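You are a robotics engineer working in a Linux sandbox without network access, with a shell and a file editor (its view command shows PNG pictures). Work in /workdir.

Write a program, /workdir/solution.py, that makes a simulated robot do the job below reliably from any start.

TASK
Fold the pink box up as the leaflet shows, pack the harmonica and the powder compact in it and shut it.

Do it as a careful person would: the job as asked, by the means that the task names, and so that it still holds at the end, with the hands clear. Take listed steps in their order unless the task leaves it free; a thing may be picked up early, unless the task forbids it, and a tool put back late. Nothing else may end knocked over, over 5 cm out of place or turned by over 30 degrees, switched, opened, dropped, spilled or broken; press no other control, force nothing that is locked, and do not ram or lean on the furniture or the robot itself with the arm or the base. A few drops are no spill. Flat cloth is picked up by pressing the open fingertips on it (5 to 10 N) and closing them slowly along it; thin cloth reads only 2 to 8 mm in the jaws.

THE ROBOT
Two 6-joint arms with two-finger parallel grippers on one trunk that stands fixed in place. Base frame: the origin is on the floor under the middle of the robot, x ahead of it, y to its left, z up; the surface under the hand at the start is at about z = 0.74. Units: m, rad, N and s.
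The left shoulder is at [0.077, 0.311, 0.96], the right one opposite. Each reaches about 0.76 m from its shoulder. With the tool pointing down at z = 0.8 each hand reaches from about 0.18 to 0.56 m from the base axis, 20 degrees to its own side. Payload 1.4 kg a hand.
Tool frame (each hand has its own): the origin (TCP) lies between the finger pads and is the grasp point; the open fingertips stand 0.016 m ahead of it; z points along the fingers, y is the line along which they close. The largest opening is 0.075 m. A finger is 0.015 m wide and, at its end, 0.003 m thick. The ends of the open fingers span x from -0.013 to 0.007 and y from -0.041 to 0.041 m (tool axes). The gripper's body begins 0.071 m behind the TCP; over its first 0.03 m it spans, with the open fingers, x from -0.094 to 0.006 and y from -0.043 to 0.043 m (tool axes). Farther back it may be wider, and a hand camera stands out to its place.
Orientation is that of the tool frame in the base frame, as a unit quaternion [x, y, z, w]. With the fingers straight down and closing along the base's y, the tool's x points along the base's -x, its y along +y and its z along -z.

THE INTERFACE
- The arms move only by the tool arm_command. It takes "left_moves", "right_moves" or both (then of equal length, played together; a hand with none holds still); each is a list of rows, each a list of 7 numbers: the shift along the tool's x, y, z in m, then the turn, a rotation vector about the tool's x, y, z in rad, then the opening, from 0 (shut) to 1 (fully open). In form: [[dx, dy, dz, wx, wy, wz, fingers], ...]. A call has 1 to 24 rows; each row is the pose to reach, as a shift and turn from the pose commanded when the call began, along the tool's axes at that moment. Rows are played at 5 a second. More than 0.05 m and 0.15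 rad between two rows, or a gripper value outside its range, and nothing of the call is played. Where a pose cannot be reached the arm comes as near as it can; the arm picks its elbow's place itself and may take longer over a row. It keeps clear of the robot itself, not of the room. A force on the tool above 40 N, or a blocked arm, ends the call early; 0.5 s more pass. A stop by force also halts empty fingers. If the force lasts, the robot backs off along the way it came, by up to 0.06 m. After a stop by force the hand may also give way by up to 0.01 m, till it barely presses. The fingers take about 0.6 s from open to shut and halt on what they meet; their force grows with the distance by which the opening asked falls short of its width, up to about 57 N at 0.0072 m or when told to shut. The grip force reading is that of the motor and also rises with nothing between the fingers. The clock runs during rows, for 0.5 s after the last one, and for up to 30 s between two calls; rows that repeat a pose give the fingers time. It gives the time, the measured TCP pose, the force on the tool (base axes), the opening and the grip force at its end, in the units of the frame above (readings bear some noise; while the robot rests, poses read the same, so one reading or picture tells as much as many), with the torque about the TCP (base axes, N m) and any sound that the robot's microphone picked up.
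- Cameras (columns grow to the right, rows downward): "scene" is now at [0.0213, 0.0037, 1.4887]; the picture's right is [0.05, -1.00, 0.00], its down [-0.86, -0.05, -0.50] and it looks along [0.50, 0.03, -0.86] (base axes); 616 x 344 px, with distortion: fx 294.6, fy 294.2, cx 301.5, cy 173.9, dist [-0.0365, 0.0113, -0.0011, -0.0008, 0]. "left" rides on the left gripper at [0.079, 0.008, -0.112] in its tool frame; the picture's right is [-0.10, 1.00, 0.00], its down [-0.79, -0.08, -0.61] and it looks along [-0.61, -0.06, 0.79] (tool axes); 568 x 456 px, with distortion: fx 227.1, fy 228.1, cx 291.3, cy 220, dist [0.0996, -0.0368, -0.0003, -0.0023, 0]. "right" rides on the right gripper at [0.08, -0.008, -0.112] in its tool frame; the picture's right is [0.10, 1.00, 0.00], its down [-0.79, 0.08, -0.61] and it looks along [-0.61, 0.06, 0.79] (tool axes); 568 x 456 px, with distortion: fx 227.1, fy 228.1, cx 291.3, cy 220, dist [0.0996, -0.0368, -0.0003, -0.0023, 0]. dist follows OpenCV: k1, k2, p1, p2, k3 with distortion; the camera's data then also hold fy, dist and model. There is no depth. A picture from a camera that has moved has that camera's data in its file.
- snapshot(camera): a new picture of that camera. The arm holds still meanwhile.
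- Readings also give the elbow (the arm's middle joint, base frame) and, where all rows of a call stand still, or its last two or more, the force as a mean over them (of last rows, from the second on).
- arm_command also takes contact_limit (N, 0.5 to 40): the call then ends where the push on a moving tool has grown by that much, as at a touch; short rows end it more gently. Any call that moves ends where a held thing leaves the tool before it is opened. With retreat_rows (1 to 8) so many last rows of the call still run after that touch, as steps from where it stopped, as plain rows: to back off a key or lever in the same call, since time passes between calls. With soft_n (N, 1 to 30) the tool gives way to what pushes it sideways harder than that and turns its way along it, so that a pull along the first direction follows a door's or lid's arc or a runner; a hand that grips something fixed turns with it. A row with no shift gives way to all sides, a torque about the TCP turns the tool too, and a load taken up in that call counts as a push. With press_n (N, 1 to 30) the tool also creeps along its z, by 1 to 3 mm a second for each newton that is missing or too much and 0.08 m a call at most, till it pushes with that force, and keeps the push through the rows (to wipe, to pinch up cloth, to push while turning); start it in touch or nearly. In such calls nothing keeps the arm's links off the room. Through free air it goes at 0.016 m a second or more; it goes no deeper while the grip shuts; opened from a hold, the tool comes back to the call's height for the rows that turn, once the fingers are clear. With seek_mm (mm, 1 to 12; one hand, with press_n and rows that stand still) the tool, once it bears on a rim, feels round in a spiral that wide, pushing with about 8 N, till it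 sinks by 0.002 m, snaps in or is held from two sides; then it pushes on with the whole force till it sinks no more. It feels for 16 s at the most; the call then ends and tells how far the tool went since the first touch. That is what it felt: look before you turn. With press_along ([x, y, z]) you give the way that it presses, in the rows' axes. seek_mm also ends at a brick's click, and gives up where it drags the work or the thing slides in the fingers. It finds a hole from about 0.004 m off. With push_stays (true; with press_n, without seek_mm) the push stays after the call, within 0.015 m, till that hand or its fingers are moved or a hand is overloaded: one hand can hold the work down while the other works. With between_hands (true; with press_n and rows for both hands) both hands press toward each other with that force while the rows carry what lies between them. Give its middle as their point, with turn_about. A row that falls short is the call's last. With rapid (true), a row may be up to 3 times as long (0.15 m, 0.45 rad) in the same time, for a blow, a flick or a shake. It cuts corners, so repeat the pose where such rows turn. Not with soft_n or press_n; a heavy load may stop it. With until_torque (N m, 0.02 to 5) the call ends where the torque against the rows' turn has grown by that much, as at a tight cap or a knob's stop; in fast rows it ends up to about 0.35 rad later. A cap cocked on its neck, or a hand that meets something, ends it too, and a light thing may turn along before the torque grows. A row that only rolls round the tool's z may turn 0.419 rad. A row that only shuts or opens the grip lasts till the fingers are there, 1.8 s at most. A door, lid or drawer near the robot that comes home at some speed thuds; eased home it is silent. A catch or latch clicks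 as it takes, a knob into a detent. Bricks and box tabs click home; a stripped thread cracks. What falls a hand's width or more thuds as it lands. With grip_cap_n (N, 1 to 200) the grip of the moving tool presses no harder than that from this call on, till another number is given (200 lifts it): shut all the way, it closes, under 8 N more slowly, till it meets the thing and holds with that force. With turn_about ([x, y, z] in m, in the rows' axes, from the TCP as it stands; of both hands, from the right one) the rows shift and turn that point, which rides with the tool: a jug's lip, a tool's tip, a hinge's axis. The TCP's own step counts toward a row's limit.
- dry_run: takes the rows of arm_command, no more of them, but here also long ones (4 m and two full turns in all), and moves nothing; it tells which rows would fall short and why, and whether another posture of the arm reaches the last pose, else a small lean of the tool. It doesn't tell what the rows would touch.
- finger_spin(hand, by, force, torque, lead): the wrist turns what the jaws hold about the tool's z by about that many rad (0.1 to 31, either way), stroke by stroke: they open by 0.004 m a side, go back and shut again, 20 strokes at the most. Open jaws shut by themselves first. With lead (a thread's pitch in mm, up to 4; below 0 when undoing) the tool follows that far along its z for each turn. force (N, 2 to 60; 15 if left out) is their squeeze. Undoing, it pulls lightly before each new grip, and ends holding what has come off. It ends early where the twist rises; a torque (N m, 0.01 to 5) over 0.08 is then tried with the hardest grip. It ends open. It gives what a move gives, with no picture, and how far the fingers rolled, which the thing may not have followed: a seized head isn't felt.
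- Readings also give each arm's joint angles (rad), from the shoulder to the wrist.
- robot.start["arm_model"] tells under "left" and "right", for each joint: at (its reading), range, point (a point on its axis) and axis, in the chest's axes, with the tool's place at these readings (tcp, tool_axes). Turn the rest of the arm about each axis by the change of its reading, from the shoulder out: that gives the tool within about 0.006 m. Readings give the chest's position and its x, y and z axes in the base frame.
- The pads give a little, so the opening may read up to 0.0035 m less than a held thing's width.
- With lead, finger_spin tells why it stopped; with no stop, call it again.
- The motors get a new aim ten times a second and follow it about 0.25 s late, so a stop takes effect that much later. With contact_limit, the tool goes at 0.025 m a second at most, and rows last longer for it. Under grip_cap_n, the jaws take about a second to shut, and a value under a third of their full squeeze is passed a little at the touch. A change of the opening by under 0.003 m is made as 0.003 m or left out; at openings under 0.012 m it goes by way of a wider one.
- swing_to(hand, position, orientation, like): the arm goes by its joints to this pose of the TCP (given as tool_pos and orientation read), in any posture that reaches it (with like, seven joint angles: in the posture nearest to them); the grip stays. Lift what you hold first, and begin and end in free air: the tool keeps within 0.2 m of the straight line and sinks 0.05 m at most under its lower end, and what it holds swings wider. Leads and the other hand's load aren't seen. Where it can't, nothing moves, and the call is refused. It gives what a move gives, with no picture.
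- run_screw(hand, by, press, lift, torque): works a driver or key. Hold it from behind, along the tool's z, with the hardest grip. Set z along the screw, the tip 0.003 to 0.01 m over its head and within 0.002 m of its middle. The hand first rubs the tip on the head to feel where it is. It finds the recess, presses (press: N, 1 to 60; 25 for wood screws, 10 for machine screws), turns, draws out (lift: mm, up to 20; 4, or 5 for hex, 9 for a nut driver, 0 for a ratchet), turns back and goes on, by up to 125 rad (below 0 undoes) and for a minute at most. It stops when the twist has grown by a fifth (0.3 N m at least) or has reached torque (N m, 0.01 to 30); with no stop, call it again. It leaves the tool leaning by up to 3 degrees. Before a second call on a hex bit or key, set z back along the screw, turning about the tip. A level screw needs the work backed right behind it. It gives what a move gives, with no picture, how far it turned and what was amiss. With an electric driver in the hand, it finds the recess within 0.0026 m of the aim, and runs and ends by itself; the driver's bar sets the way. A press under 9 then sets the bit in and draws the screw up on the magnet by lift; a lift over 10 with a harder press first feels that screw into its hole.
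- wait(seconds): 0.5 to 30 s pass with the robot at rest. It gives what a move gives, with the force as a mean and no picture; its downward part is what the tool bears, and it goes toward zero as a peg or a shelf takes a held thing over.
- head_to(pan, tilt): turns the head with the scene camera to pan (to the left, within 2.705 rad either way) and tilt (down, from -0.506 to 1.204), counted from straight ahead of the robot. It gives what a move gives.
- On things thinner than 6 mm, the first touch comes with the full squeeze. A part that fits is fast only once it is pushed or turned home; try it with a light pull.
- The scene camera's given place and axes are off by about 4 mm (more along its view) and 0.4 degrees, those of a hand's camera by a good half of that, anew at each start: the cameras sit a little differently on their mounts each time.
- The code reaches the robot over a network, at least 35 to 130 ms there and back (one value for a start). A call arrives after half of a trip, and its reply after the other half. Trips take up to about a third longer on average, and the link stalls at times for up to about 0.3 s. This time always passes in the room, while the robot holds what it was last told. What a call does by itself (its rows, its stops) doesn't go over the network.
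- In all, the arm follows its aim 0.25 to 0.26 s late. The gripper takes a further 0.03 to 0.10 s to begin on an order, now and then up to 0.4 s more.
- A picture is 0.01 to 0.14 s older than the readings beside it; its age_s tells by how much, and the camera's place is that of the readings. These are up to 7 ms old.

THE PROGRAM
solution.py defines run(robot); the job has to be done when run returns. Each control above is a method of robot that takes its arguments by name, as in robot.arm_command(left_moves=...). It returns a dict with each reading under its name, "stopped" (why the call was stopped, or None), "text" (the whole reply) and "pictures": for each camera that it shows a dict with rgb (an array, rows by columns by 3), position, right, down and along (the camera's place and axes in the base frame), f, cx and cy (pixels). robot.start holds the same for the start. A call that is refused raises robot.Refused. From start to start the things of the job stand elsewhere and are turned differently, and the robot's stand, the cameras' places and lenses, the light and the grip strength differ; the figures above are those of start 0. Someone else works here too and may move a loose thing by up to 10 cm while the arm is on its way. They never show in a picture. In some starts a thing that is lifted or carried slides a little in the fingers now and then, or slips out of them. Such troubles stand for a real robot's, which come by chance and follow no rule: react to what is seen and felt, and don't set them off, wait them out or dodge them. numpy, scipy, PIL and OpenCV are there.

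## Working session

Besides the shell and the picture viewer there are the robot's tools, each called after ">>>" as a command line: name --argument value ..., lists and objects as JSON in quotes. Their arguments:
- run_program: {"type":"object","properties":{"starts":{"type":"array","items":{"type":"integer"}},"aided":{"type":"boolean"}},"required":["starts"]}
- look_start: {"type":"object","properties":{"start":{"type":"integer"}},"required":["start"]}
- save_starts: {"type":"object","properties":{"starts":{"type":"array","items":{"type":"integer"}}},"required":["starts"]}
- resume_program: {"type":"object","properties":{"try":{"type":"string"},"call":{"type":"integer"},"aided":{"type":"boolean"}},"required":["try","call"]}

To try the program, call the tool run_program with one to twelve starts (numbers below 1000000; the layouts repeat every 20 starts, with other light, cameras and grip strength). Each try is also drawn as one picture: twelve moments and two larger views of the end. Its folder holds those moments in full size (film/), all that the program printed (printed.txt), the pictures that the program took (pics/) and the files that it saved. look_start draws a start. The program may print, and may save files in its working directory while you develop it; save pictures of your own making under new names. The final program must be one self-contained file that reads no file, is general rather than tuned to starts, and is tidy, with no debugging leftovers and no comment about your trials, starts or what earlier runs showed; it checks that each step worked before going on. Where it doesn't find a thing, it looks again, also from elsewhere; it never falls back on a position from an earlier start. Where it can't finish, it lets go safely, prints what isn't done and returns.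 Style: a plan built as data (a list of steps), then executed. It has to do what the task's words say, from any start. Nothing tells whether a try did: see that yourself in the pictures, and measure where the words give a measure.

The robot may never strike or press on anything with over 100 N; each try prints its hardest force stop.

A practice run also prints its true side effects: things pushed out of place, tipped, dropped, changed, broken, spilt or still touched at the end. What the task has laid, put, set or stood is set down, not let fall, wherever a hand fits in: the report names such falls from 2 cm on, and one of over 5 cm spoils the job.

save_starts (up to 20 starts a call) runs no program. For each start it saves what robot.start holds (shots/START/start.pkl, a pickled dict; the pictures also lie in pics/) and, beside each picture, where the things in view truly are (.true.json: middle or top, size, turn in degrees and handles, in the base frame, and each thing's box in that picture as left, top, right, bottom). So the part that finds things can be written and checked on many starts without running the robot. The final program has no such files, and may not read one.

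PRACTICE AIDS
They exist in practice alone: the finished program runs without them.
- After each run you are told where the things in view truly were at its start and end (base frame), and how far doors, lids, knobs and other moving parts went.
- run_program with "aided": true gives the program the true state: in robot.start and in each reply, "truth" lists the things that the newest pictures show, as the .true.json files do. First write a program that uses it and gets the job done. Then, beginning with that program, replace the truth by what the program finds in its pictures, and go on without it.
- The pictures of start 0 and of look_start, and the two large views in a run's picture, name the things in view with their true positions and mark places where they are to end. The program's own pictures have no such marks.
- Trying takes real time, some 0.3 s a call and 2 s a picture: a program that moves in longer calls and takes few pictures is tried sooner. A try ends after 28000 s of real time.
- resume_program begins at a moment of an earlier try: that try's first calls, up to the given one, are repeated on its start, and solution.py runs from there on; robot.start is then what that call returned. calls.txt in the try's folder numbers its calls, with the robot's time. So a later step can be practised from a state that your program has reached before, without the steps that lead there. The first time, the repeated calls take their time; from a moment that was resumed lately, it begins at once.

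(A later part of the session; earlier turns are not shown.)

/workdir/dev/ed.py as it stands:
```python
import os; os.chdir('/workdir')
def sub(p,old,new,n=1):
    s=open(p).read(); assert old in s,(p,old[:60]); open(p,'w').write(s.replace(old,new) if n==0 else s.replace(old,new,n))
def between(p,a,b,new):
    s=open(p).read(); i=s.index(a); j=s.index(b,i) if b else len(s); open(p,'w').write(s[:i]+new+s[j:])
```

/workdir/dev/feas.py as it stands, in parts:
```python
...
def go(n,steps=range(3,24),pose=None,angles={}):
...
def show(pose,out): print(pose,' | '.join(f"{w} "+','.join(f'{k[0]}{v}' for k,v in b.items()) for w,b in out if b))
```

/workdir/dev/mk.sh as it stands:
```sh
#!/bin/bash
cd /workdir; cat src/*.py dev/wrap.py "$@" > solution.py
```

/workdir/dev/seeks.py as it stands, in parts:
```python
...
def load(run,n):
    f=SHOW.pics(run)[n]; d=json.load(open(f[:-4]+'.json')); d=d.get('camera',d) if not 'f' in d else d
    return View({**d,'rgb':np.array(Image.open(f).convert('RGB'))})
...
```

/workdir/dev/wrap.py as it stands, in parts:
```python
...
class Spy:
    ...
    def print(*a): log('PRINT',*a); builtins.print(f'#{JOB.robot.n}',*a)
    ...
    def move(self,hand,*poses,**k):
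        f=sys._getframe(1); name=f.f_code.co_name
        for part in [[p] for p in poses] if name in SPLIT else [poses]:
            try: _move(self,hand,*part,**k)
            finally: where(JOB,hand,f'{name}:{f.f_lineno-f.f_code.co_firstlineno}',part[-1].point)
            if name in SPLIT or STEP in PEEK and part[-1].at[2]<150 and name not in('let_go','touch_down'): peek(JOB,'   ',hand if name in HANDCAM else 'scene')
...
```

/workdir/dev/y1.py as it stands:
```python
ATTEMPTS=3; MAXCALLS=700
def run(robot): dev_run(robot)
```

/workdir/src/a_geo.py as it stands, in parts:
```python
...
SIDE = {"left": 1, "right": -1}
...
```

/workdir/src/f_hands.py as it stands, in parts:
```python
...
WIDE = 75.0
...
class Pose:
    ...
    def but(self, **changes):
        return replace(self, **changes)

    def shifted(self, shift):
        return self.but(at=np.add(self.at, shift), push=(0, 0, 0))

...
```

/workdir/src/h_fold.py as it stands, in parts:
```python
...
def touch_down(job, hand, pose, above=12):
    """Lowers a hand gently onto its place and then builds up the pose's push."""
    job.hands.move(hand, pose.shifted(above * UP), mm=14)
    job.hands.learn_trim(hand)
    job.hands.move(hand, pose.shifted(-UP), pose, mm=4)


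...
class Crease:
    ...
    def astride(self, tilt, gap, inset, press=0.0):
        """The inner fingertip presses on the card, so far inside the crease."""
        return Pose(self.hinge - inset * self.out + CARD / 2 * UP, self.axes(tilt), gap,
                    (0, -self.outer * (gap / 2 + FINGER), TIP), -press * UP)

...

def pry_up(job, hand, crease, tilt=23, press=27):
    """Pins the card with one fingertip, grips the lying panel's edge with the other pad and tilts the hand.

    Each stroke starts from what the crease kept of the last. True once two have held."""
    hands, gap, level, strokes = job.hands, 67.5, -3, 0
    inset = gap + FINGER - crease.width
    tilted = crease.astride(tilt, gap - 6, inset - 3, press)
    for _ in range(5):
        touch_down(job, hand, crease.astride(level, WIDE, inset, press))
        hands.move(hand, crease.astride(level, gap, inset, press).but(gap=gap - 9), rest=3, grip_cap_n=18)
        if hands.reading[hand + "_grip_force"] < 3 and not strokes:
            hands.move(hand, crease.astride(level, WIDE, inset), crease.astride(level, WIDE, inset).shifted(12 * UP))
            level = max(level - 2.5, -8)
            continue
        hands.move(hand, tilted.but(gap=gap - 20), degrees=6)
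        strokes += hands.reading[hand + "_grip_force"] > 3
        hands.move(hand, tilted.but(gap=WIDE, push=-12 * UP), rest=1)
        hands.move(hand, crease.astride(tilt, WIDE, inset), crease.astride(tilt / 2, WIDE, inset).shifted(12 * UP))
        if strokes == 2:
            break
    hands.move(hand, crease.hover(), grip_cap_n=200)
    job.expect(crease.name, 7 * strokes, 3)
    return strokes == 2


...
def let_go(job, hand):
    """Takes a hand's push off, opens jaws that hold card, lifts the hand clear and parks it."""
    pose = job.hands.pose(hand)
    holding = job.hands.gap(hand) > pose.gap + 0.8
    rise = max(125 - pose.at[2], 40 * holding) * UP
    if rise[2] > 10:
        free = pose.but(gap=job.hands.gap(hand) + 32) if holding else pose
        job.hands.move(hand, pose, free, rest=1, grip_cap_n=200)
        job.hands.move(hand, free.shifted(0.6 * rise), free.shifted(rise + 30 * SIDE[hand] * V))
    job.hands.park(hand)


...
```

```bash
cd /workdir/dev; export OMP_NUM_THREADS=1; python - <<'E'
from ed import *
p='/workdir/src/h_fold.py'
sub(p,'''def pry_up(job, hand, crease, tilt=23, press=27):
    """Pins the card with one fingertip, grips the lying panel's edge with the other pad and tilts the hand.

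    Each stroke starts from what the crease kept of the last. True once two have held."""
''','''# The push (N) that pins the card while the jaws close, which drags at the hand and adds to its load.
LIGHT_PIN = 22


def pry_up(job, hand, crease, tilt=23, press=27):
    """Pins the card with one fingertip, grips the lying panel's edge with the other pad and tilts the hand.

    Each stroke starts from what the crease kept of the last. True once two have held."""
''')
sub(p,'''        touch_down(job, hand, crease.astride(level, WIDE, inset, press))
        hands.move(hand, crease.astride(level, gap, inset, press).but(gap=gap - 9), rest=3, grip_cap_n=18)
''','''        gripping = crease.astride(level, gap, inset, LIGHT_PIN).but(gap=gap - 9)
        touch_down(job, hand, crease.astride(level, WIDE, inset, LIGHT_PIN))
        hands.move(hand, gripping, rest=3, grip_cap_n=18)
''')
sub(p,'''        hands.move(hand, tilted.but(gap=gap - 20), degrees=6)
''','''        hands.move(hand, gripping.but(push=tilted.push), tilted.but(gap=gap - 20), degrees=6)
''')
sub(p,'''        job.hands.move(hand, pose, free, rest=1, grip_cap_n=200)
        job.hands.move(hand, free.shifted(0.6 * rise), free.shifted(rise + 30 * SIDE[hand] * V))
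''','''        job.hands.move(hand, pose, free, rest=1)
        job.hands.move(hand, free.shifted(0.6 * rise), free.shifted(rise + 30 * SIDE[hand] * V), grip_cap_n=200)
''')
E
cd /workdir; dev/mk.sh dev/y1.py; cd dev; timeout 560 python - <<'E' 2>&1 | tail -30 | cut -c1-200
from feas import *
G['MAXCALLS']=1e9
show(7,go(7,range(3,24)))
E
```

```text
7 5 c14 | 7 c14 | 10 m-12 | 13 c2 | 14 c2,a12 | 21 h-22,m-11 | 22 h-109,m-105
```

```bash
cd /workdir; cat src/*.py > solution.py; cp solution.py dev/clean_121.py; python -c "import solution; print(len(solution.PLAN))"; diff dev/clean_120.py solution.py
```

```text
24
965a966,969
> # The push (N) that pins the card while the jaws close, which drags at the hand and adds to its load.
> LIGHT_PIN = 22
> 
> 
974,975c978,980
<         touch_down(job, hand, crease.astride(level, WIDE, inset, press))
<         hands.move(hand, crease.astride(level, gap, inset, press).but(gap=gap - 9), rest=3, grip_cap_n=18)
---
>         gripping = crease.astride(level, gap, inset, LIGHT_PIN).but(gap=gap - 9)
>         touch_down(job, hand, crease.astride(level, WIDE, inset, LIGHT_PIN))
>         hands.move(hand, gripping, rest=3, grip_cap_n=18)
980c985
<         hands.move(hand, tilted.but(gap=gap - 20), degrees=6)
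---
>         hands.move(hand, gripping.but(push=tilted.push), tilted.but(gap=gap - 20), degrees=6)
1149,1150c1154,1155
<         job.hands.move(hand, pose, free, rest=1, grip_cap_n=200)
<         job.hands.move(hand, free.shifted(0.6 * rise), free.shifted(rise + 30 * SIDE[hand] * V))
---
>         job.hands.move(hand, pose, free, rest=1)
>         job.hands.move(hand, free.shifted(0.6 * rise), free.shifted(rise + 30 * SIDE[hand] * V), grip_cap_n=200)
```

>>> run_program --starts '[500,502,504,505,507,508,511,514,516,517,518,519]'

```text
start 500: the program ran to its end; ended at 783 s after 458 calls; force stops 1, the hardest at 40 N; side effects: none; picture: runs/121_start500/film.png
truly, at the start (base frame, m): pink box middle [0.389, -0.023, 0.741], turned 36.0 degrees; harmonica middle [0.61, 0.224, 0.749], turned -73.0 degrees; pink box inside top [0.388, -0.022, 0.743], turned 36.0 degrees; powder compact middle [0.628, -0.155, 0.748], turned -79.0 degrees; cedar block middle [0.345, -0.435, 0.779], turned -73.0 degrees; folded grey shorts middle [0.386, -0.432, 0.763], turned -89.0 degrees; brush middle [0.42, -0.435, 0.784], turned -88.0 degrees; cedar ring middle [0.385, 0.505, 0.79], turned -81.0 degrees; folded black shorts middle [0.373, -0.442, 0.747], turned -91.0 degrees; folded orange t-shirt middle [0.386, 0.51, 0.771], turned -89.0 degrees; folded red t-shirt middle [0.385, 0.502, 0.75], turned -91.0 degrees; pink box lid flap middle [0.21, 0.222, 0.741], turned to 0.0 degrees (shut 90.0, open 0.0); pink box right lid wing middle [0.345, 0.206, 0.741], turned to 0.0 degrees (shut 90.0, open 0.0); pink box left front ear middle [0.36, -0.171, 0.741], turned to -0.0 degrees (shut 90.0, open 0.0); green t-shirt middle [0.62, -0.401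, 0.776], its own corners (two of the hem, then the upper outer ends) [[0.541, -0.405, 0.745], [0.613, -0.397, 0.745], [0.669, -0.499, 0.745], [0.565, -0.324, 0.745]], the middle of its top edge [0.704, -0.424, 0.749], 21% lying open; pink box lid middle [0.267, 0.144, 0.741], turned to -0.0 degrees (shut 90.0, open 0.0)
truly, at the end (base frame, m): pink box middle [0.374, -0.059, 0.741], turned -6.0 degrees; harmonica middle [0.37, -0.028, 0.752], turned -7.0 degrees; cedar block middle [0.345, -0.435, 0.779], turned -73.0 degrees; brush middle [0.42, -0.435, 0.784], turned -88.0 degrees; folded grey shorts middle [0.386, -0.432, 0.763], turned -89.0 degrees; cedar ring middle [0.385, 0.505, 0.79], turned -81.0 degrees; folded black shorts middle [0.373, -0.442, 0.747], turned -91.0 degrees; folded orange t-shirt middle [0.386, 0.51, 0.771], turned -89.0 degrees; folded red t-shirt middle [0.385, 0.502, 0.75], turned -91.0 degrees; pink box wall top middle [0.366, -0.132, 0.801], turned to 89.6 degrees (shut 90.0, open 0.0); pink box front wall middle [0.366, -0.136, 0.771], turned to 89.5 degrees (shut 90.0, open 0.0); pink box left front ear middle [0.314, -0.126, 0.771], turned to 89.6 degrees (shut 90.0, open 0.0); pink box inner wall middle [0.367, -0.128, 0.771], turned to 89.7 degrees (shut 90.0, open 0.0); pink box lid flap middle [0.367, -0.124, 0.776], turned to 87.8 degrees (shut 90.0, open 0.0); pink box lid middle [0.375, -0.052, 0.801], turned to 92.1 degrees (shut 90.0, open 0.0); pink box left lid wing middle [0.299, -0.047, 0.778], turned to 91.4 degrees (shut 90.0, open 0.0)
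truly, parts that move: pink box lid flap turns from 90 (shut) to 0 (open) degrees: 0 at the start, 0 to 142.2 on the way, 87.8 at the end; pink box right lid wing turns from 90 (shut) to 0 (open) degrees: 0 at the start, 0 to 172 on the way, 97.6 at the end; pink box left front ear turns from 90 (shut) to 0 (open) degrees: -0 at the start, -33.6 to 162.2 on the way, 89.6 at the end; pink box lid turns from 90 (shut) to 0 (open) degrees: -0 at the start, -5.6 to 93.5 on the way, 92.1 at the end; pink box left side turns from 90 (shut) to 0 (open) degrees: 0 at the start, 0 to 150.8 on the way, 89.7 at the end; pink box inner wall turns from 90 (shut) to 0 (open) degrees: -0 at the start, -0 to 109.2 on the way, 89.7 at the end; pink box wall top turns from 90 (shut) to 0 (open) degrees: -0 at the start, -0.4 to 97.9 on the way, 89.6 at the end; pink box back wall turns from 90 (shut) to 0 (open) degrees: -0 at the start, -2.4 to 90.4 on the way, 87.9 at the end
Trouble while trying to fold the near wing: the left arm's move ended early: stopped in row 3 (left hand): the force on the tool passed its limit at 40 N (the readings are from after the stop); the commanded pose is now the measured one
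The box is folded, packed and shut.

start 502: the program ran to its end; ended at 737 s after 421 calls; force stops 0; side effects: none; picture: runs/121_start502/film.png
truly, at the start (base frame, m): pink box middle [0.351, 0.049, 0.741], turned 17.0 degrees; harmonica middle [0.492, 0.267, 0.749], turned 100.0 degrees; pink box inside top [0.35, 0.051, 0.743], turned 17.0 degrees; powder compact middle [0.555, -0.123, 0.748], turned -64.0 degrees; cedar ring middle [0.285, 0.555, 0.79], turned -81.0 degrees; folded orange t-shirt middle [0.286, 0.56, 0.771], turned -89.0 degrees; folded red t-shirt middle [0.285, 0.552, 0.75], turned -91.0 degrees; brush middle [0.32, -0.385, 0.784], turned -88.0 degrees; cedar block middle [0.245, -0.385, 0.779], turned -73.0 degrees; folded grey shorts middle [0.286, -0.382, 0.763], turned -89.0 degrees; folded black shorts middle [0.273, -0.392, 0.747], turned -91.0 degrees; blue shorts middle [0.521, 0.53, 0.775], its own corners (two of the hem, then the upper outer ends) [[0.472, 0.546, 0.745], [0.514, 0.43, 0.745], [0.555, 0.478, 0.745], [0.552, 0.523, 0.745]], the middle of its top edge [0.615, 0.559, 0.749], 26% lying open; tub middle [0.517, 0.53, 0.777], turned -90.0 degrees; pink box lid flap middle [0.26, 0.339, 0.741], turned to 0.0 degrees (shut 90.0, open 0.0); green t-shirt middle [0.52, -0.351, 0.776], its own corners (two of the hem, then the upper outer ends) [[0.441, -0.355, 0.745], [0.513, -0.347, 0.745], [0.569, -0.449, 0.745], [0.465, -0.274, 0.745]], the middle of its top edge [0.604, -0.374, 0.749], 21% lying open; white tray middle [0.517, -0.36, 0.765], turned -90.0 degrees
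truly, at the end (base frame, m): pink box middle [0.379, -0.02, 0.741], turned -5.0 degrees; harmonica middle [0.381, 0.009, 0.752], turned 174.0 degrees; powder compact middle [0.376, -0.044, 0.751], turned 22.0 degrees; brush middle [0.32, -0.385, 0.784], turned -88.0 degrees; cedar block middle [0.245, -0.385, 0.779], turned -73.0 degrees; folded grey shorts middle [0.286, -0.382, 0.763], turned -89.0 degrees; folded black shorts middle [0.273, -0.392, 0.747], turned -91.0 degrees; cedar ring middle [0.285, 0.555, 0.79], turned -81.0 degrees; folded orange t-shirt middle [0.286, 0.56, 0.771], turned -89.0 degrees; green t-shirt middle [0.514, -0.341, 0.776], its own corners (two of the hem, then the upper outer ends) [[0.435, -0.343, 0.745], [0.507, -0.337, 0.745], [0.559, -0.441, 0.745], [0.462, -0.262, 0.745]], the middle of its top edge [0.597, -0.367, 0.749], 20% lying open; folded red t-shirt middle [0.285, 0.552, 0.75], turned -91.0 degrees; white tray middle [0.512, -0.35, 0.765], turned -92.0 degrees; pink box wall top middle [0.373, -0.093, 0.801], turned to 90.0 degrees (shut 90.0, open 0.0); pink box left front ear middle [0.321, -0.089, 0.771], turned to 89.6 degrees (shut 90.0, open 0.0); pink box front wall middle [0.372, -0.097, 0.771], turned to 89.5 degrees (shut 90.0, open 0.0); pink box inner wall middle [0.373, -0.089, 0.771], turned to 89.3 degrees (shut 90.0, open 0.0)
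truly, parts that move: pink box lid flap turns from 90 (shut) to 0 (open) degrees: 0 at the start, 0 to 132.4 on the way, 86.9 at the end; pink box lid turns from 90 (shut) to 0 (open) degrees: 0 at the start, -4.6 to 93.3 on the way, 92.9 at the end; pink box right lid wing turns from 90 (shut) to 0 (open) degrees: 0 at the start, 0 to 172 on the way, 97.4 at the end; pink box left lid wing turns from 90 (shut) to 0 (open) degrees: 0 at the start, 0 to 172 on the way, 91.4 at the end; pink box back wall turns from 90 (shut) to 0 (open) degrees: -0 at the start, -1.2 to 90.4 on the way, 87.9 at the end; pink box right back ear turns from 90 (shut) to 0 (open) degrees: 0 at the start, -32.3 to 172 on the way, 89.5 at the end; pink box right side turns from 90 (shut) to 0 (open) degrees: -0 at the start, -0 to 150.4 on the way, 89.8 at the end; pink box left back ear turns from 90 (shut) to 0 (open) degrees: 0 at the start, -35.4 to 172.1 on the way, 90.1 at the end
The box is folded, packed and shut.

start 504: the program ran to its end; ended at 710 s after 417 calls; force stops 0; side effects: none; picture: runs/121_start504/film.png
truly, at the start (base frame, m): pink box middle [0.399, 0.114, 0.741], turned 19.0 degrees; harmonica middle [0.577, 0.249, 0.749], turned 132.0 degrees; pink box inside top [0.398, 0.116, 0.743], turned 19.0 degrees; powder compact middle [0.606, -0.133, 0.748], turned -72.0 degrees; cedar ring middle [0.335, 0.555, 0.79], turned -81.0 degrees; folded orange t-shirt middle [0.336, 0.56, 0.771], turned -89.0 degrees; cedar block middle [0.295, -0.385, 0.779], turned -73.0 degrees; folded red t-shirt middle [0.335, 0.552, 0.75], turned -91.0 degrees; brush middle [0.37, -0.385, 0.784], turned -88.0 degrees; folded grey shorts middle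 [0.336, -0.382, 0.763], turned -89.0 degrees; folded black shorts middle [0.323, -0.392, 0.747], turned -91.0 degrees; pink box lid flap middle [0.299, 0.401, 0.741], turned to 0.0 degrees (shut 90.0, open 0.0); pink box lid middle [0.331, 0.31, 0.741], turned to 0.0 degrees (shut 90.0, open 0.0); pink box right lid wing middle [0.423, 0.346, 0.741], turned to 0.0 degrees (shut 90.0, open 0.0); blue shorts middle [0.571, 0.53, 0.775], its own corners (two of the hem, then the upper outer ends) [[0.522, 0.546, 0.745], [0.564, 0.43, 0.745], [0.605, 0.479, 0.745], [0.602, 0.523, 0.745]], the middle of its top edge [0.665, 0.559, 0.749], 26% lying open; tub middle [0.567, 0.53, 0.777], turned -90.0 degrees
truly, at the end (base frame, m): pink box middle [0.377, -0.024, 0.741], turned -4.0 degrees; harmonica middle [0.373, 0.003, 0.752], turned 175.0 degrees; pink box inside top [0.377, -0.022, 0.743], turned -4.0 degrees; powder compact middle [0.375, -0.05, 0.751], turned -7.0 degrees; cedar block middle [0.295, -0.385, 0.779], turned -73.0 degrees; brush middle [0.37, -0.385, 0.784], turned -88.0 degrees; folded grey shorts middle [0.336, -0.382, 0.763], turned -89.0 degrees; folded black shorts middle [0.323, -0.392, 0.747], turned -91.0 degrees; cedar ring middle [0.335, 0.555, 0.79], turned -81.0 degrees; folded orange t-shirt middle [0.336, 0.56, 0.771], turned -89.0 degrees; folded red t-shirt middle [0.335, 0.552, 0.75], turned -91.0 degrees; pink box wall top middle [0.372, -0.097, 0.801], turned to 90.1 degrees (shut 90.0, open 0.0); green t-shirt middle [0.57, -0.351, 0.776], its own corners (two of the hem, then the upper outer ends) [[0.491, -0.355, 0.745], [0.563, -0.347, 0.745], [0.619, -0.449, 0.745], [0.515, -0.274, 0.745]], the middle of its top edge [0.654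, -0.374, 0.749], 21% lying open; pink box left front ear middle [0.32, -0.093, 0.771], turned to 89.6 degrees (shut 90.0, open 0.0); pink box front wall middle [0.372, -0.1, 0.771], turned to 89.5 degrees (shut 90.0, open 0.0); pink box inner wall middle [0.372, -0.093, 0.771], turned to 89.2 degrees (shut 90.0, open 0.0)
truly, parts that move: pink box lid flap turns from 90 (shut) to 0 (open) degrees: 0 at the start, 0 to 137 on the way, 87.4 at the end; pink box lid turns from 90 (shut) to 0 (open) degrees: 0 at the start, -6.1 to 93.4 on the way, 92.4 at the end; pink box right lid wing turns from 90 (shut) to 0 (open) degrees: 0 at the start, 0 to 172 on the way, 97.7 at the end; pink box left lid wing turns from 90 (shut) to 0 (open) degrees: 0 at the start, 0 to 172 on the way, 91.5 at the end; pink box back wall turns from 90 (shut) to 0 (open) degrees: -0 at the start, -1.8 to 90.4 on the way, 87.9 at the end; pink box left side turns from 90 (shut) to 0 (open) degrees: -0 at the start, -0 to 150.3 on the way, 89.6 at the end; pink box front wall turns from 90 (shut) to 0 (open) degrees: -0 at the start, -1.8 to 91 on the way, 89.5 at the end; pink box left back ear turns from 90 (shut) to 0 (open) degrees: 0 at the start, -32.3 to 172.1 on the way, 90.1 at the end
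The box is folded, packed and shut.

start 505: the program ran to its end; ended at 807 s after 458 calls; force stops 0; side effects: none; picture: runs/121_start505/film.png
truly, at the start (base frame, m): pink box middle [0.324, -0.017, 0.741], turned 27.0 degrees; harmonica middle [0.487, 0.274, 0.749], turned -79.0 degrees; pink box inside top [0.323, -0.015, 0.743], turned 27.0 degrees; powder compact middle [0.518, -0.156, 0.748], turned -71.0 degrees; brush middle [0.32, -0.385, 0.784], turned -88.0 degrees; pink box back wall middle [0.276, 0.078, 0.741], turned to -0.0 degrees (shut 90.0, open 0.0); pink box right back ear middle [0.376, 0.125, 0.741], turned to 0.0 degrees (shut 90.0, open 0.0); pink box lid middle [0.23, 0.168, 0.741], turned to -0.0 degrees (shut 90.0, open 0.0); pink box right lid wing middle [0.317, 0.216, 0.741], turned to 0.0 degrees (shut 90.0, open 0.0); cedar block middle [0.245, -0.385, 0.779], turned -73.0 degrees; folded grey shorts middle [0.286, -0.382, 0.763], turned -89.0 degrees; pink box right side middle [0.423, 0.034, 0.741], turned to -0.0 degrees (shut 90.0, open 0.0); folded black shorts middle [0.273, -0.392, 0.747], turned -91.0 degrees; pink box left back ear middle [0.178, 0.024, 0.741], turned to 0.0 degrees (shut 90.0, open 0.0); pink box left lid wing middle [0.139, 0.126, 0.741], turned to 0.0 degrees (shut 90.0, open 0.0); pink box lid flap middle [0.186, 0.254, 0.741], turned to 0.0 degrees (shut 90.0, open 0.0)
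truly, at the end (base frame, m): pink box middle [0.372, -0.018, 0.741], turned -4.0 degrees; harmonica middle [0.368, 0.013, 0.752], turned -4.0 degrees; powder compact middle [0.37, -0.044, 0.751], turned -3.0 degrees; brush middle [0.32, -0.385, 0.784], turned -88.0 degrees; cedar block middle [0.245, -0.385, 0.779], turned -73.0 degrees; folded grey shorts middle [0.286, -0.382, 0.763], turned -89.0 degrees; folded black shorts middle [0.273, -0.392, 0.747], turned -91.0 degrees; cedar ring middle [0.285, 0.555, 0.79], turned -81.0 degrees; folded orange t-shirt middle [0.286, 0.56, 0.771], turned -89.0 degrees; green t-shirt middle [0.513, -0.341, 0.776], its own corners (two of the hem, then the upper outer ends) [[0.434, -0.343, 0.745], [0.507, -0.337, 0.745], [0.559, -0.441, 0.745], [0.462, -0.262, 0.745]], the middle of its top edge [0.596, -0.367, 0.749], 21% lying open; folded red t-shirt middle [0.285, 0.552, 0.75], turned -91.0 degrees; white tray middle [0.51, -0.35, 0.765], turned -92.0 degrees; pink box wall top middle [0.368, -0.091, 0.8], turned to 91.2 degrees (shut 90.0, open 0.0); pink box left front ear middle [0.316, -0.088, 0.771], turned to 89.6 degrees (shut 90.0, open 0.0); pink box front wall middle [0.367, -0.094, 0.771], turned to 89.5 degrees (shut 90.0, open 0.0); blue shorts middle [0.521, 0.53, 0.775], its own corners (two of the hem, then the upper outer ends) [[0.472, 0.546, 0.745], [0.514, 0.43, 0.745], [0.555, 0.478, 0.745], [0.552, 0.523, 0.745]], the middle of its top edge [0.615, 0.559, 0.749], 26% lying open
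truly, parts that move: pink box back wall turns from 90 (shut) to 0 (open) degrees: -0 at the start, -2.1 to 90.4 on the way, 87.9 at the end; pink box right back ear turns from 90 (shut) to 0 (open) degrees: 0 at the start, -33.2 to 172.1 on the way, 89.5 at the end; pink box lid turns from 90 (shut) to 0 (open) degrees: -0 at the start, -4.6 to 94.3 on the way, 92.6 at the end; pink box right lid wing turns from 90 (shut) to 0 (open) degrees: 0 at the start, 0 to 172 on the way, 97.6 at the end; pink box right side turns from 90 (shut) to 0 (open) degrees: -0 at the start, -0 to 150.6 on the way, 89.9 at the end; pink box left back ear turns from 90 (shut) to 0 (open) degrees: 0 at the start, -34.8 to 172.1 on the way, 90 at the end; pink box left lid wing turns from 90 (shut) to 0 (open) degrees: 0 at the start, 0 to 172 on the way, 91.8 at the end; pink box lid flap turns from 90 (shut) to 0 (open) degrees: 0 at the start, 0 to 136.5 on the way, 87.3 at the end
Trouble while trying to pack the harmonica: the harmonica is not in the jaws
The box is folded, packed and shut.

start 507: the program ran to its end; ended at 706 s after 411 calls; force stops 0; side effects: none; picture: runs/121_start507/film.png
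truly, at the start (base frame, m): pink box middle [0.341, 0.164, 0.741], turned 8.0 degrees; harmonica middle [0.581, 0.31, 0.749], turned -76.0 degrees; pink box inside top [0.341, 0.165, 0.743], turned 8.0 degrees; powder compact middle [0.593, -0.073, 0.748], turned -75.0 degrees; cedar block middle [0.295, -0.335, 0.779], turned -73.0 degrees; brush middle [0.37, -0.335, 0.784], turned -88.0 degrees; folded grey shorts middle [0.336, -0.332, 0.763], turned -89.0 degrees; folded black shorts middle [0.323, -0.342, 0.747], turned -91.0 degrees; pink box back wall middle [0.326, 0.269, 0.741], turned to -0.0 degrees (shut 90.0, open 0.0); pink box lid middle [0.313, 0.369, 0.741], turned to 0.0 degrees (shut 90.0, open 0.0); pink box right back ear middle [0.437, 0.28, 0.741], turned to 0.0 degrees (shut 90.0, open 0.0); pink box right lid wing middle [0.411, 0.386, 0.741], turned to 0.0 degrees (shut 90.0, open 0.0); pink box left lid wing middle [0.214, 0.359, 0.741], turned to 0.0 degrees (shut 90.0, open 0.0); pink box left back ear middle [0.217, 0.251, 0.741], turned to 0.0 degrees (shut 90.0, open 0.0); pink box lid flap middle [0.3, 0.465, 0.741], turned to 0.0 degrees (shut 90.0, open 0.0); pink box right side middle [0.451, 0.179, 0.741], turned to -0.0 degrees (shut 90.0, open 0.0)
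truly, at the end (base frame, m): pink box middle [0.368, 0.011, 0.741], turned -3.0 degrees; harmonica middle [0.365, 0.037, 0.752], turned -3.0 degrees; cedar block middle [0.295, -0.335, 0.779], turned -73.0 degrees; brush middle [0.37, -0.335, 0.784], turned -88.0 degrees; folded grey shorts middle [0.336, -0.332, 0.763], turned -89.0 degrees; folded black shorts middle [0.323, -0.342, 0.747], turned -91.0 degrees; cedar ring middle [0.335, 0.605, 0.79], turned -81.0 degrees; folded orange t-shirt middle [0.336, 0.61, 0.771], turned -89.0 degrees; folded red t-shirt middle [0.335, 0.602, 0.75], turned -91.0 degrees; pink box left back ear middle [0.32, 0.088, 0.771], turned to 90.0 degrees (shut 90.0, open 0.0); green t-shirt middle [0.57, -0.301, 0.776], its own corners (two of the hem, then the upper outer ends) [[0.491, -0.305, 0.745], [0.563, -0.297, 0.745], [0.619, -0.399, 0.745], [0.515, -0.224, 0.745]], the middle of its top edge [0.654, -0.324, 0.749], 21% lying open; pink box back wall middle [0.372, 0.089, 0.771], turned to 87.9 degrees (shut 90.0, open 0.0); pink box wall top middle [0.363, -0.062, 0.801], turned to 89.2 degrees (shut 90.0, open 0.0); white tray middle [0.567, -0.31, 0.765], turned -90.0 degrees; pink box left front ear middle [0.311, -0.059, 0.771], turned to 89.6 degrees (shut 90.0, open 0.0); pink box front wall middle [0.363, -0.065, 0.771], turned to 89.5 degrees (shut 90.0, open 0.0)
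truly, parts that move: pink box back wall turns from 90 (shut) to 0 (open) degrees: -0 at the start, -1.3 to 90.5 on the way, 87.9 at the end; pink box lid turns from 90 (shut) to 0 (open) degrees: 0 at the start, -5.6 to 93 on the way, 92.1 at the end; pink box right back ear turns from 90 (shut) to 0 (open) degrees: 0 at the start, -30 to 172 on the way, 89.5 at the end; pink box right lid wing turns from 90 (shut) to 0 (open) degrees: 0 at the start, 0 to 172 on the way, 98.1 at the end; pink box left lid wing turns from 90 (shut) to 0 (open) degrees: 0 at the start, 0 to 172 on the way, 91.5 at the end; pink box left back ear turns from 90 (shut) to 0 (open) degrees: 0 at the start, -34.9 to 172.1 on the way, 90 at the end; pink box lid flap turns from 90 (shut) to 0 (open) degrees: 0 at the start, 0 to 137.9 on the way, 87.7 at the end; pink box right side turns from 90 (shut) to 0 (open) degrees: -0 at the start, -0 to 149.8 on the way, 89.7 at the end
The box is folded, packed and shut.

start 508: the program ran to its end; ended at 752 s after 437 calls; force stops 0; side effects: none; picture: runs/121_start508/film.png
truly, at the start (base frame, m): pink box middle [0.368, -0.034, 0.741], turned 27.0 degrees; harmonica middle [0.581, 0.255, 0.749], turned -178.0 degrees; pink box inside top [0.367, -0.032, 0.743], turned 27.0 degrees; powder compact middle [0.563, -0.15, 0.748], turned -111.0 degrees; cedar ring middle [0.335, 0.505, 0.79], turned -81.0 degrees; folded orange t-shirt middle [0.336, 0.51, 0.771], turned -89.0 degrees; folded red t-shirt middle [0.335, 0.502, 0.75], turned -91.0 degrees; pink box left front ear middle [0.315, -0.175, 0.741], turned to -0.0 degrees (shut 90.0, open 0.0); pink box left side middle [0.269, -0.084, 0.741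], turned to -0.0 degrees (shut 90.0, open 0.0); pink box front wall middle [0.416, -0.128, 0.741], turned to -0.0 degrees (shut 90.0, open 0.0); pink box wall top middle [0.431, -0.158, 0.741], turned to -0.0 degrees (shut 90.0, open 0.0); blue shorts middle [0.571, 0.48, 0.775], its own corners (two of the hem, then the upper outer ends) [[0.522, 0.496, 0.745], [0.564, 0.38, 0.745], [0.605, 0.429, 0.745], [0.602, 0.473, 0.745]], the middle of its top edge [0.665, 0.509, 0.749], 26% lying open; tub middle [0.567, 0.48, 0.777], turned -90.0 degrees; pink box inner wall middle [0.445, -0.187, 0.741], turned to -0.0 degrees (shut 90.0, open 0.0); pink box left back ear middle [0.222, 0.008, 0.741], turned to 0.0 degrees (shut 90.0, open 0.0); pink box back wall middle [0.32, 0.061, 0.741], turned to -0.0 degrees (shut 90.0, open 0.0)
truly, at the end (base frame, m): pink box middle [0.378, -0.063, 0.741], turned -5.0 degrees; harmonica middle [0.378, -0.031, 0.752], turned 175.0 degrees; cedar block middle [0.295, -0.435, 0.779], turned -73.0 degrees; brush middle [0.37, -0.435, 0.784], turned -88.0 degrees; folded grey shorts middle [0.336, -0.432, 0.763], turned -89.0 degrees; cedar ring middle [0.335, 0.505, 0.79], turned -81.0 degrees; folded black shorts middle [0.323, -0.442, 0.747], turned -91.0 degrees; folded orange t-shirt middle [0.336, 0.51, 0.771], turned -89.0 degrees; folded red t-shirt middle [0.335, 0.502, 0.75], turned -91.0 degrees; pink box wall top middle [0.371, -0.136, 0.801], turned to 89.7 degrees (shut 90.0, open 0.0); pink box left front ear middle [0.319, -0.132, 0.771], turned to 89.6 degrees (shut 90.0, open 0.0); pink box front wall middle [0.371, -0.14, 0.771], turned to 89.5 degrees (shut 90.0, open 0.0); pink box inner wall middle [0.371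, -0.133, 0.771], turned to 89.6 degrees (shut 90.0, open 0.0); pink box lid flap middle [0.372, -0.128, 0.776], turned to 87.8 degrees (shut 90.0, open 0.0); green t-shirt middle [0.57, -0.401, 0.776], its own corners (two of the hem, then the upper outer ends) [[0.491, -0.405, 0.745], [0.563, -0.397, 0.745], [0.619, -0.499, 0.745], [0.515, -0.324, 0.745]], the middle of its top edge [0.654, -0.424, 0.749], 21% lying open; white tray middle [0.567, -0.41, 0.765], turned -90.0 degrees
truly, parts that move: pink box left front ear turns from 90 (shut) to 0 (open) degrees: -0 at the start, -32 to 162 on the way, 89.6 at the end; pink box left side turns from 90 (shut) to 0 (open) degrees: -0 at the start, -0 to 150.3 on the way, 89.6 at the end; pink box front wall turns from 90 (shut) to 0 (open) degrees: -0 at the start, -1.4 to 90.6 on the way, 89.5 at the end; pink box wall top turns from 90 (shut) to 0 (open) degrees: -0 at the start, -0.4 to 97.3 on the way, 89.7 at the end; pink box inner wall turns from 90 (shut) to 0 (open) degrees: -0 at the start, -0.1 to 109 on the way, 89.6 at the end; pink box left back ear turns from 90 (shut) to 0 (open) degrees: 0 at the start, -32.3 to 172.1 on the way, 90.4 at the end; pink box back wall turns from 90 (shut) to 0 (open) degrees: -0 at the start, -0.9 to 90.5 on the way, 87.9 at the end; pink box lid flap turns from 90 (shut) to 0 (open) degrees: 0 at the start, 0 to 141.8 on the way, 87.8 at the end
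Trouble while trying to fold the far wing: the left arm's move ended early: stopped in row 7 (left hand): the arm was blocked; the commanded pose is now the measured one
The box is folded, packed and shut.

start 511: the program ran to its end; ended at 771 s after 445 calls; force stops 0; side effects: none; picture: runs/121_start511/film.png
truly, at the start (base frame, m): pink box middle [0.334, 0.03, 0.741], turned -5.0 degrees; harmonica middle [0.569, 0.133, 0.749], turned 43.0 degrees; pink box inside top [0.334, 0.032, 0.743], turned -5.0 degrees; powder compact middle [0.578, -0.184, 0.748], turned -107.0 degrees; brush middle [0.37, -0.485, 0.784], turned -88.0 degrees; cedar ring middle [0.335, 0.455, 0.79], turned -81.0 degrees; cedar block middle [0.295, -0.485, 0.779], turned -73.0 degrees; folded orange t-shirt middle [0.336, 0.46, 0.771], turned -89.0 degrees; folded grey shorts middle [0.336, -0.482, 0.763], turned -89.0 degrees; folded black shorts middle [0.323, -0.492, 0.747], turned -91.0 degrees; folded red t-shirt middle [0.335, 0.452, 0.75], turned -91.0 degrees; pink box lid flap middle [0.358, 0.333, 0.741], turned to 0.0 degrees (shut 90.0, open 0.0); pink box left lid wing middle [0.252, 0.248, 0.741], turned to 0.0 degrees (shut 90.0, open 0.0); green t-shirt middle [0.57, -0.451, 0.776], its own corners (two of the hem, then the upper outer ends) [[0.491, -0.455, 0.745], [0.563, -0.447, 0.745], [0.619, -0.549, 0.745], [0.515, -0.374, 0.745]], the middle of its top edge [0.654, -0.474, 0.749], 21% lying open; pink box lid middle [0.351, 0.237, 0.741], turned to -0.0 degrees (shut 90.0, open 0.0); white tray middle [0.567, -0.46, 0.765], turned -90.0 degrees
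truly, at the end (base frame, m): pink box middle [0.378, -0.095, 0.741], turned -4.0 degrees; harmonica middle [0.373, -0.066, 0.752], turned -3.0 degrees; pink box inside top [0.379, -0.094, 0.743], turned -4.0 degrees; powder compact middle [0.376, -0.121, 0.751], turned -40.0 degrees; cedar ring middle [0.335, 0.455, 0.79], turned -81.0 degrees; folded orange t-shirt middle [0.336, 0.46, 0.771], turned -89.0 degrees; cedar block middle [0.295, -0.485, 0.779], turned -73.0 degrees; brush middle [0.37, -0.485, 0.784], turned -88.0 degrees; folded grey shorts middle [0.336, -0.482, 0.763], turned -89.0 degrees; folded red t-shirt middle [0.335, 0.452, 0.75], turned -91.0 degrees; folded black shorts middle [0.323, -0.492, 0.747], turned -91.0 degrees; pink box wall top middle [0.373, -0.169, 0.801], turned to 85.4 degrees (shut 90.0, open 0.0); pink box left front ear middle [0.321, -0.165, 0.771], turned to 89.6 degrees (shut 90.0, open 0.0); pink box front wall middle [0.373, -0.172, 0.771], turned to 89.5 degrees (shut 90.0, open 0.0); pink box inner wall middle [0.373, -0.165, 0.772], turned to 93.9 degrees (shut 90.0, open 0.0); pink box lid flap middle [0.374, -0.16, 0.775], turned to 87.4 degrees (shut 90.0, open 0.0)
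truly, parts that move: pink box lid flap turns from 90 (shut) to 0 (open) degrees: 0 at the start, 0 to 139.1 on the way, 87.4 at the end; pink box left lid wing turns from 90 (shut) to 0 (open) degrees: 0 at the start, 0 to 172 on the way, 91.2 at the end; pink box lid turns from 90 (shut) to 0 (open) degrees: -0 at the start, -3.3 to 92.5 on the way, 92.5 at the end; pink box inner wall turns from 90 (shut) to 0 (open) degrees: 0 at the start, 0 to 107.8 on the way, 93.9 at the end; pink box wall top turns from 90 (shut) to 0 (open) degrees: 0 at the start, -0.5 to 90.7 on the way, 85.4 at the end; pink box right lid wing turns from 90 (shut) to 0 (open) degrees: 0 at the start, 0 to 172 on the way, 98.4 at the end; pink box back wall turns from 90 (shut) to 0 (open) degrees: 0 at the start, -0.8 to 90.4 on the way, 87.9 at the end; pink box left back ear turns from 90 (shut) to 0 (open) degrees: 0 at the start, -33.7 to 172.1 on the way, 90.2 at the end
The box is folded, packed and shut.

start 514: the program ran to its end; ended at 764 s after 432 calls; force stops 0; side effects: none; picture: runs/121_start514/film.png
truly, at the start (base frame, m): pink box middle [0.357, 0.058, 0.741], turned 36.0 degrees; harmonica middle [0.548, 0.211, 0.749], turned -113.0 degrees; pink box inside top [0.356, 0.059, 0.743], turned 36.0 degrees; powder compact middle [0.597, -0.151, 0.748], turned -85.0 degrees; cedar ring middle [0.335, 0.505, 0.79], turned -81.0 degrees; folded orange t-shirt middle [0.336, 0.51, 0.771], turned -89.0 degrees; cedar block middle [0.295, -0.435, 0.779], turned -73.0 degrees; folded red t-shirt middle [0.335, 0.502, 0.75], turned -91.0 degrees; brush middle [0.37, -0.435, 0.784], turned -88.0 degrees; folded grey shorts middle [0.336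, -0.432, 0.763], turned -89.0 degrees; folded black shorts middle [0.323, -0.442, 0.747], turned -91.0 degrees; blue shorts middle [0.571, 0.48, 0.775], its own corners (two of the hem, then the upper outer ends) [[0.522, 0.496, 0.745], [0.564, 0.38, 0.745], [0.605, 0.428, 0.745], [0.602, 0.473, 0.745]], the middle of its top edge [0.665, 0.509, 0.749], 26% lying open; pink box right lid wing middle [0.314, 0.287, 0.741], turned to 0.0 degrees (shut 90.0, open 0.0); tub middle [0.567, 0.48, 0.777], turned -90.0 degrees; pink box lid flap middle [0.179, 0.304, 0.741], turned to 0.0 degrees (shut 90.0, open 0.0); green t-shirt middle [0.57, -0.401, 0.776], its own corners (two of the hem, then the upper outer ends) [[0.491, -0.405, 0.745], [0.563, -0.397, 0.745], [0.619, -0.499, 0.745], [0.515, -0.324, 0.745]], the middle of its top edge [0.654, -0.424, 0.749], 21% lying open
truly, at the end (base frame, m): pink box middle [0.379, -0.056, 0.741], turned -4.0 degrees; harmonica middle [0.375, -0.027, 0.752], turned 175.0 degrees; pink box inside top [0.379, -0.054, 0.743], turned -4.0 degrees; powder compact middle [0.374, -0.083, 0.751], turned 3.0 degrees; cedar block middle [0.295, -0.435, 0.779], turned -73.0 degrees; brush middle [0.37, -0.435, 0.784], turned -88.0 degrees; folded grey shorts middle [0.336, -0.432, 0.763], turned -89.0 degrees; cedar ring middle [0.335, 0.505, 0.79], turned -81.0 degrees; folded black shorts middle [0.323, -0.442, 0.747], turned -91.0 degrees; folded orange t-shirt middle [0.336, 0.51, 0.771], turned -89.0 degrees; folded red t-shirt middle [0.335, 0.502, 0.75], turned -91.0 degrees; pink box wall top middle [0.373, -0.129, 0.8], turned to 91.3 degrees (shut 90.0, open 0.0); pink box left front ear middle [0.321, -0.125, 0.771], turned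 to 89.6 degrees (shut 90.0, open 0.0); pink box front wall middle [0.373, -0.132, 0.771], turned to 89.5 degrees (shut 90.0, open 0.0); pink box inner wall middle [0.373, -0.125, 0.771], turned to 88.0 degrees (shut 90.0, open 0.0); pink box lid flap middle [0.374, -0.121, 0.774], turned to 87.3 degrees (shut 90.0, open 0.0)
truly, parts that move: pink box right lid wing turns from 90 (shut) to 0 (open) degrees: 0 at the start, 0 to 172 on the way, 98.3 at the end; pink box lid flap turns from 90 (shut) to 0 (open) degrees: 0 at the start, 0 to 137.5 on the way, 87.3 at the end; pink box lid turns from 90 (shut) to 0 (open) degrees: -0 at the start, -4.7 to 94.4 on the way, 92.5 at the end; pink box right back ear turns from 90 (shut) to 0 (open) degrees: 0 at the start, -31.6 to 172 on the way, 89.5 at the end; pink box back wall turns from 90 (shut) to 0 (open) degrees: -0 at the start, -1.7 to 90.4 on the way, 87.9 at the end; pink box right side turns from 90 (shut) to 0 (open) degrees: -0 at the start, -0 to 150.2 on the way, 89.7 at the end; pink box left back ear turns from 90 (shut) to 0 (open) degrees: 0 at the start, -39.8 to 172.1 on the way, 90.4 at the end; pink box front wall turns from 90 (shut) to 0 (open) degrees: -0 at the start, -0.7 to 90.6 on the way, 89.5 at the end
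The box is folded, packed and shut.

start 516: the program ran to its end; ended at 851 s after 509 calls; force stops 1, the hardest at 40 N; side effects: none; picture: runs/121_start516/film.png
truly, at the start (base frame, m): pink box middle [0.419, 0.035, 0.741], turned -14.0 degrees; harmonica middle [0.587, 0.359, 0.749], turned -105.0 degrees; pink box inside top [0.42, 0.037, 0.743], turned -14.0 degrees; powder compact middle [0.61, -0.089, 0.748], turned -106.0 degrees; cedar block middle [0.295, -0.335, 0.779], turned -73.0 degrees; brush middle [0.37, -0.335, 0.784], turned -88.0 degrees; pink box left lid wing middle [0.375, 0.264, 0.741], turned to 0.0 degrees (shut 90.0, open 0.0); folded grey shorts middle [0.336, -0.332, 0.763], turned -89.0 degrees; pink box left back ear middle [0.337, 0.162, 0.741], turned to 0.0 degrees (shut 90.0, open 0.0); folded black shorts middle [0.323, -0.342, 0.747], turned -91.0 degrees; pink box lid middle [0.47, 0.236, 0.741], turned to 0.0 degrees (shut 90.0, open 0.0); pink box back wall middle [0.445, 0.138, 0.741], turned to -0.0 degrees (shut 90.0, open 0.0); pink box lid flap middle [0.494, 0.329, 0.741], turned to 0.0 degrees (shut 90.0, open 0.0); pink box left side middle [0.311, 0.062, 0.741], turned to -0.0 degrees (shut 90.0, open 0.0); pink box right lid wing middle [0.567, 0.215, 0.741], turned to 0.0 degrees (shut 90.0, open 0.0); pink box right back ear middle [0.552, 0.107, 0.741], turned to 0.0 degrees (shut 90.0, open 0.0)
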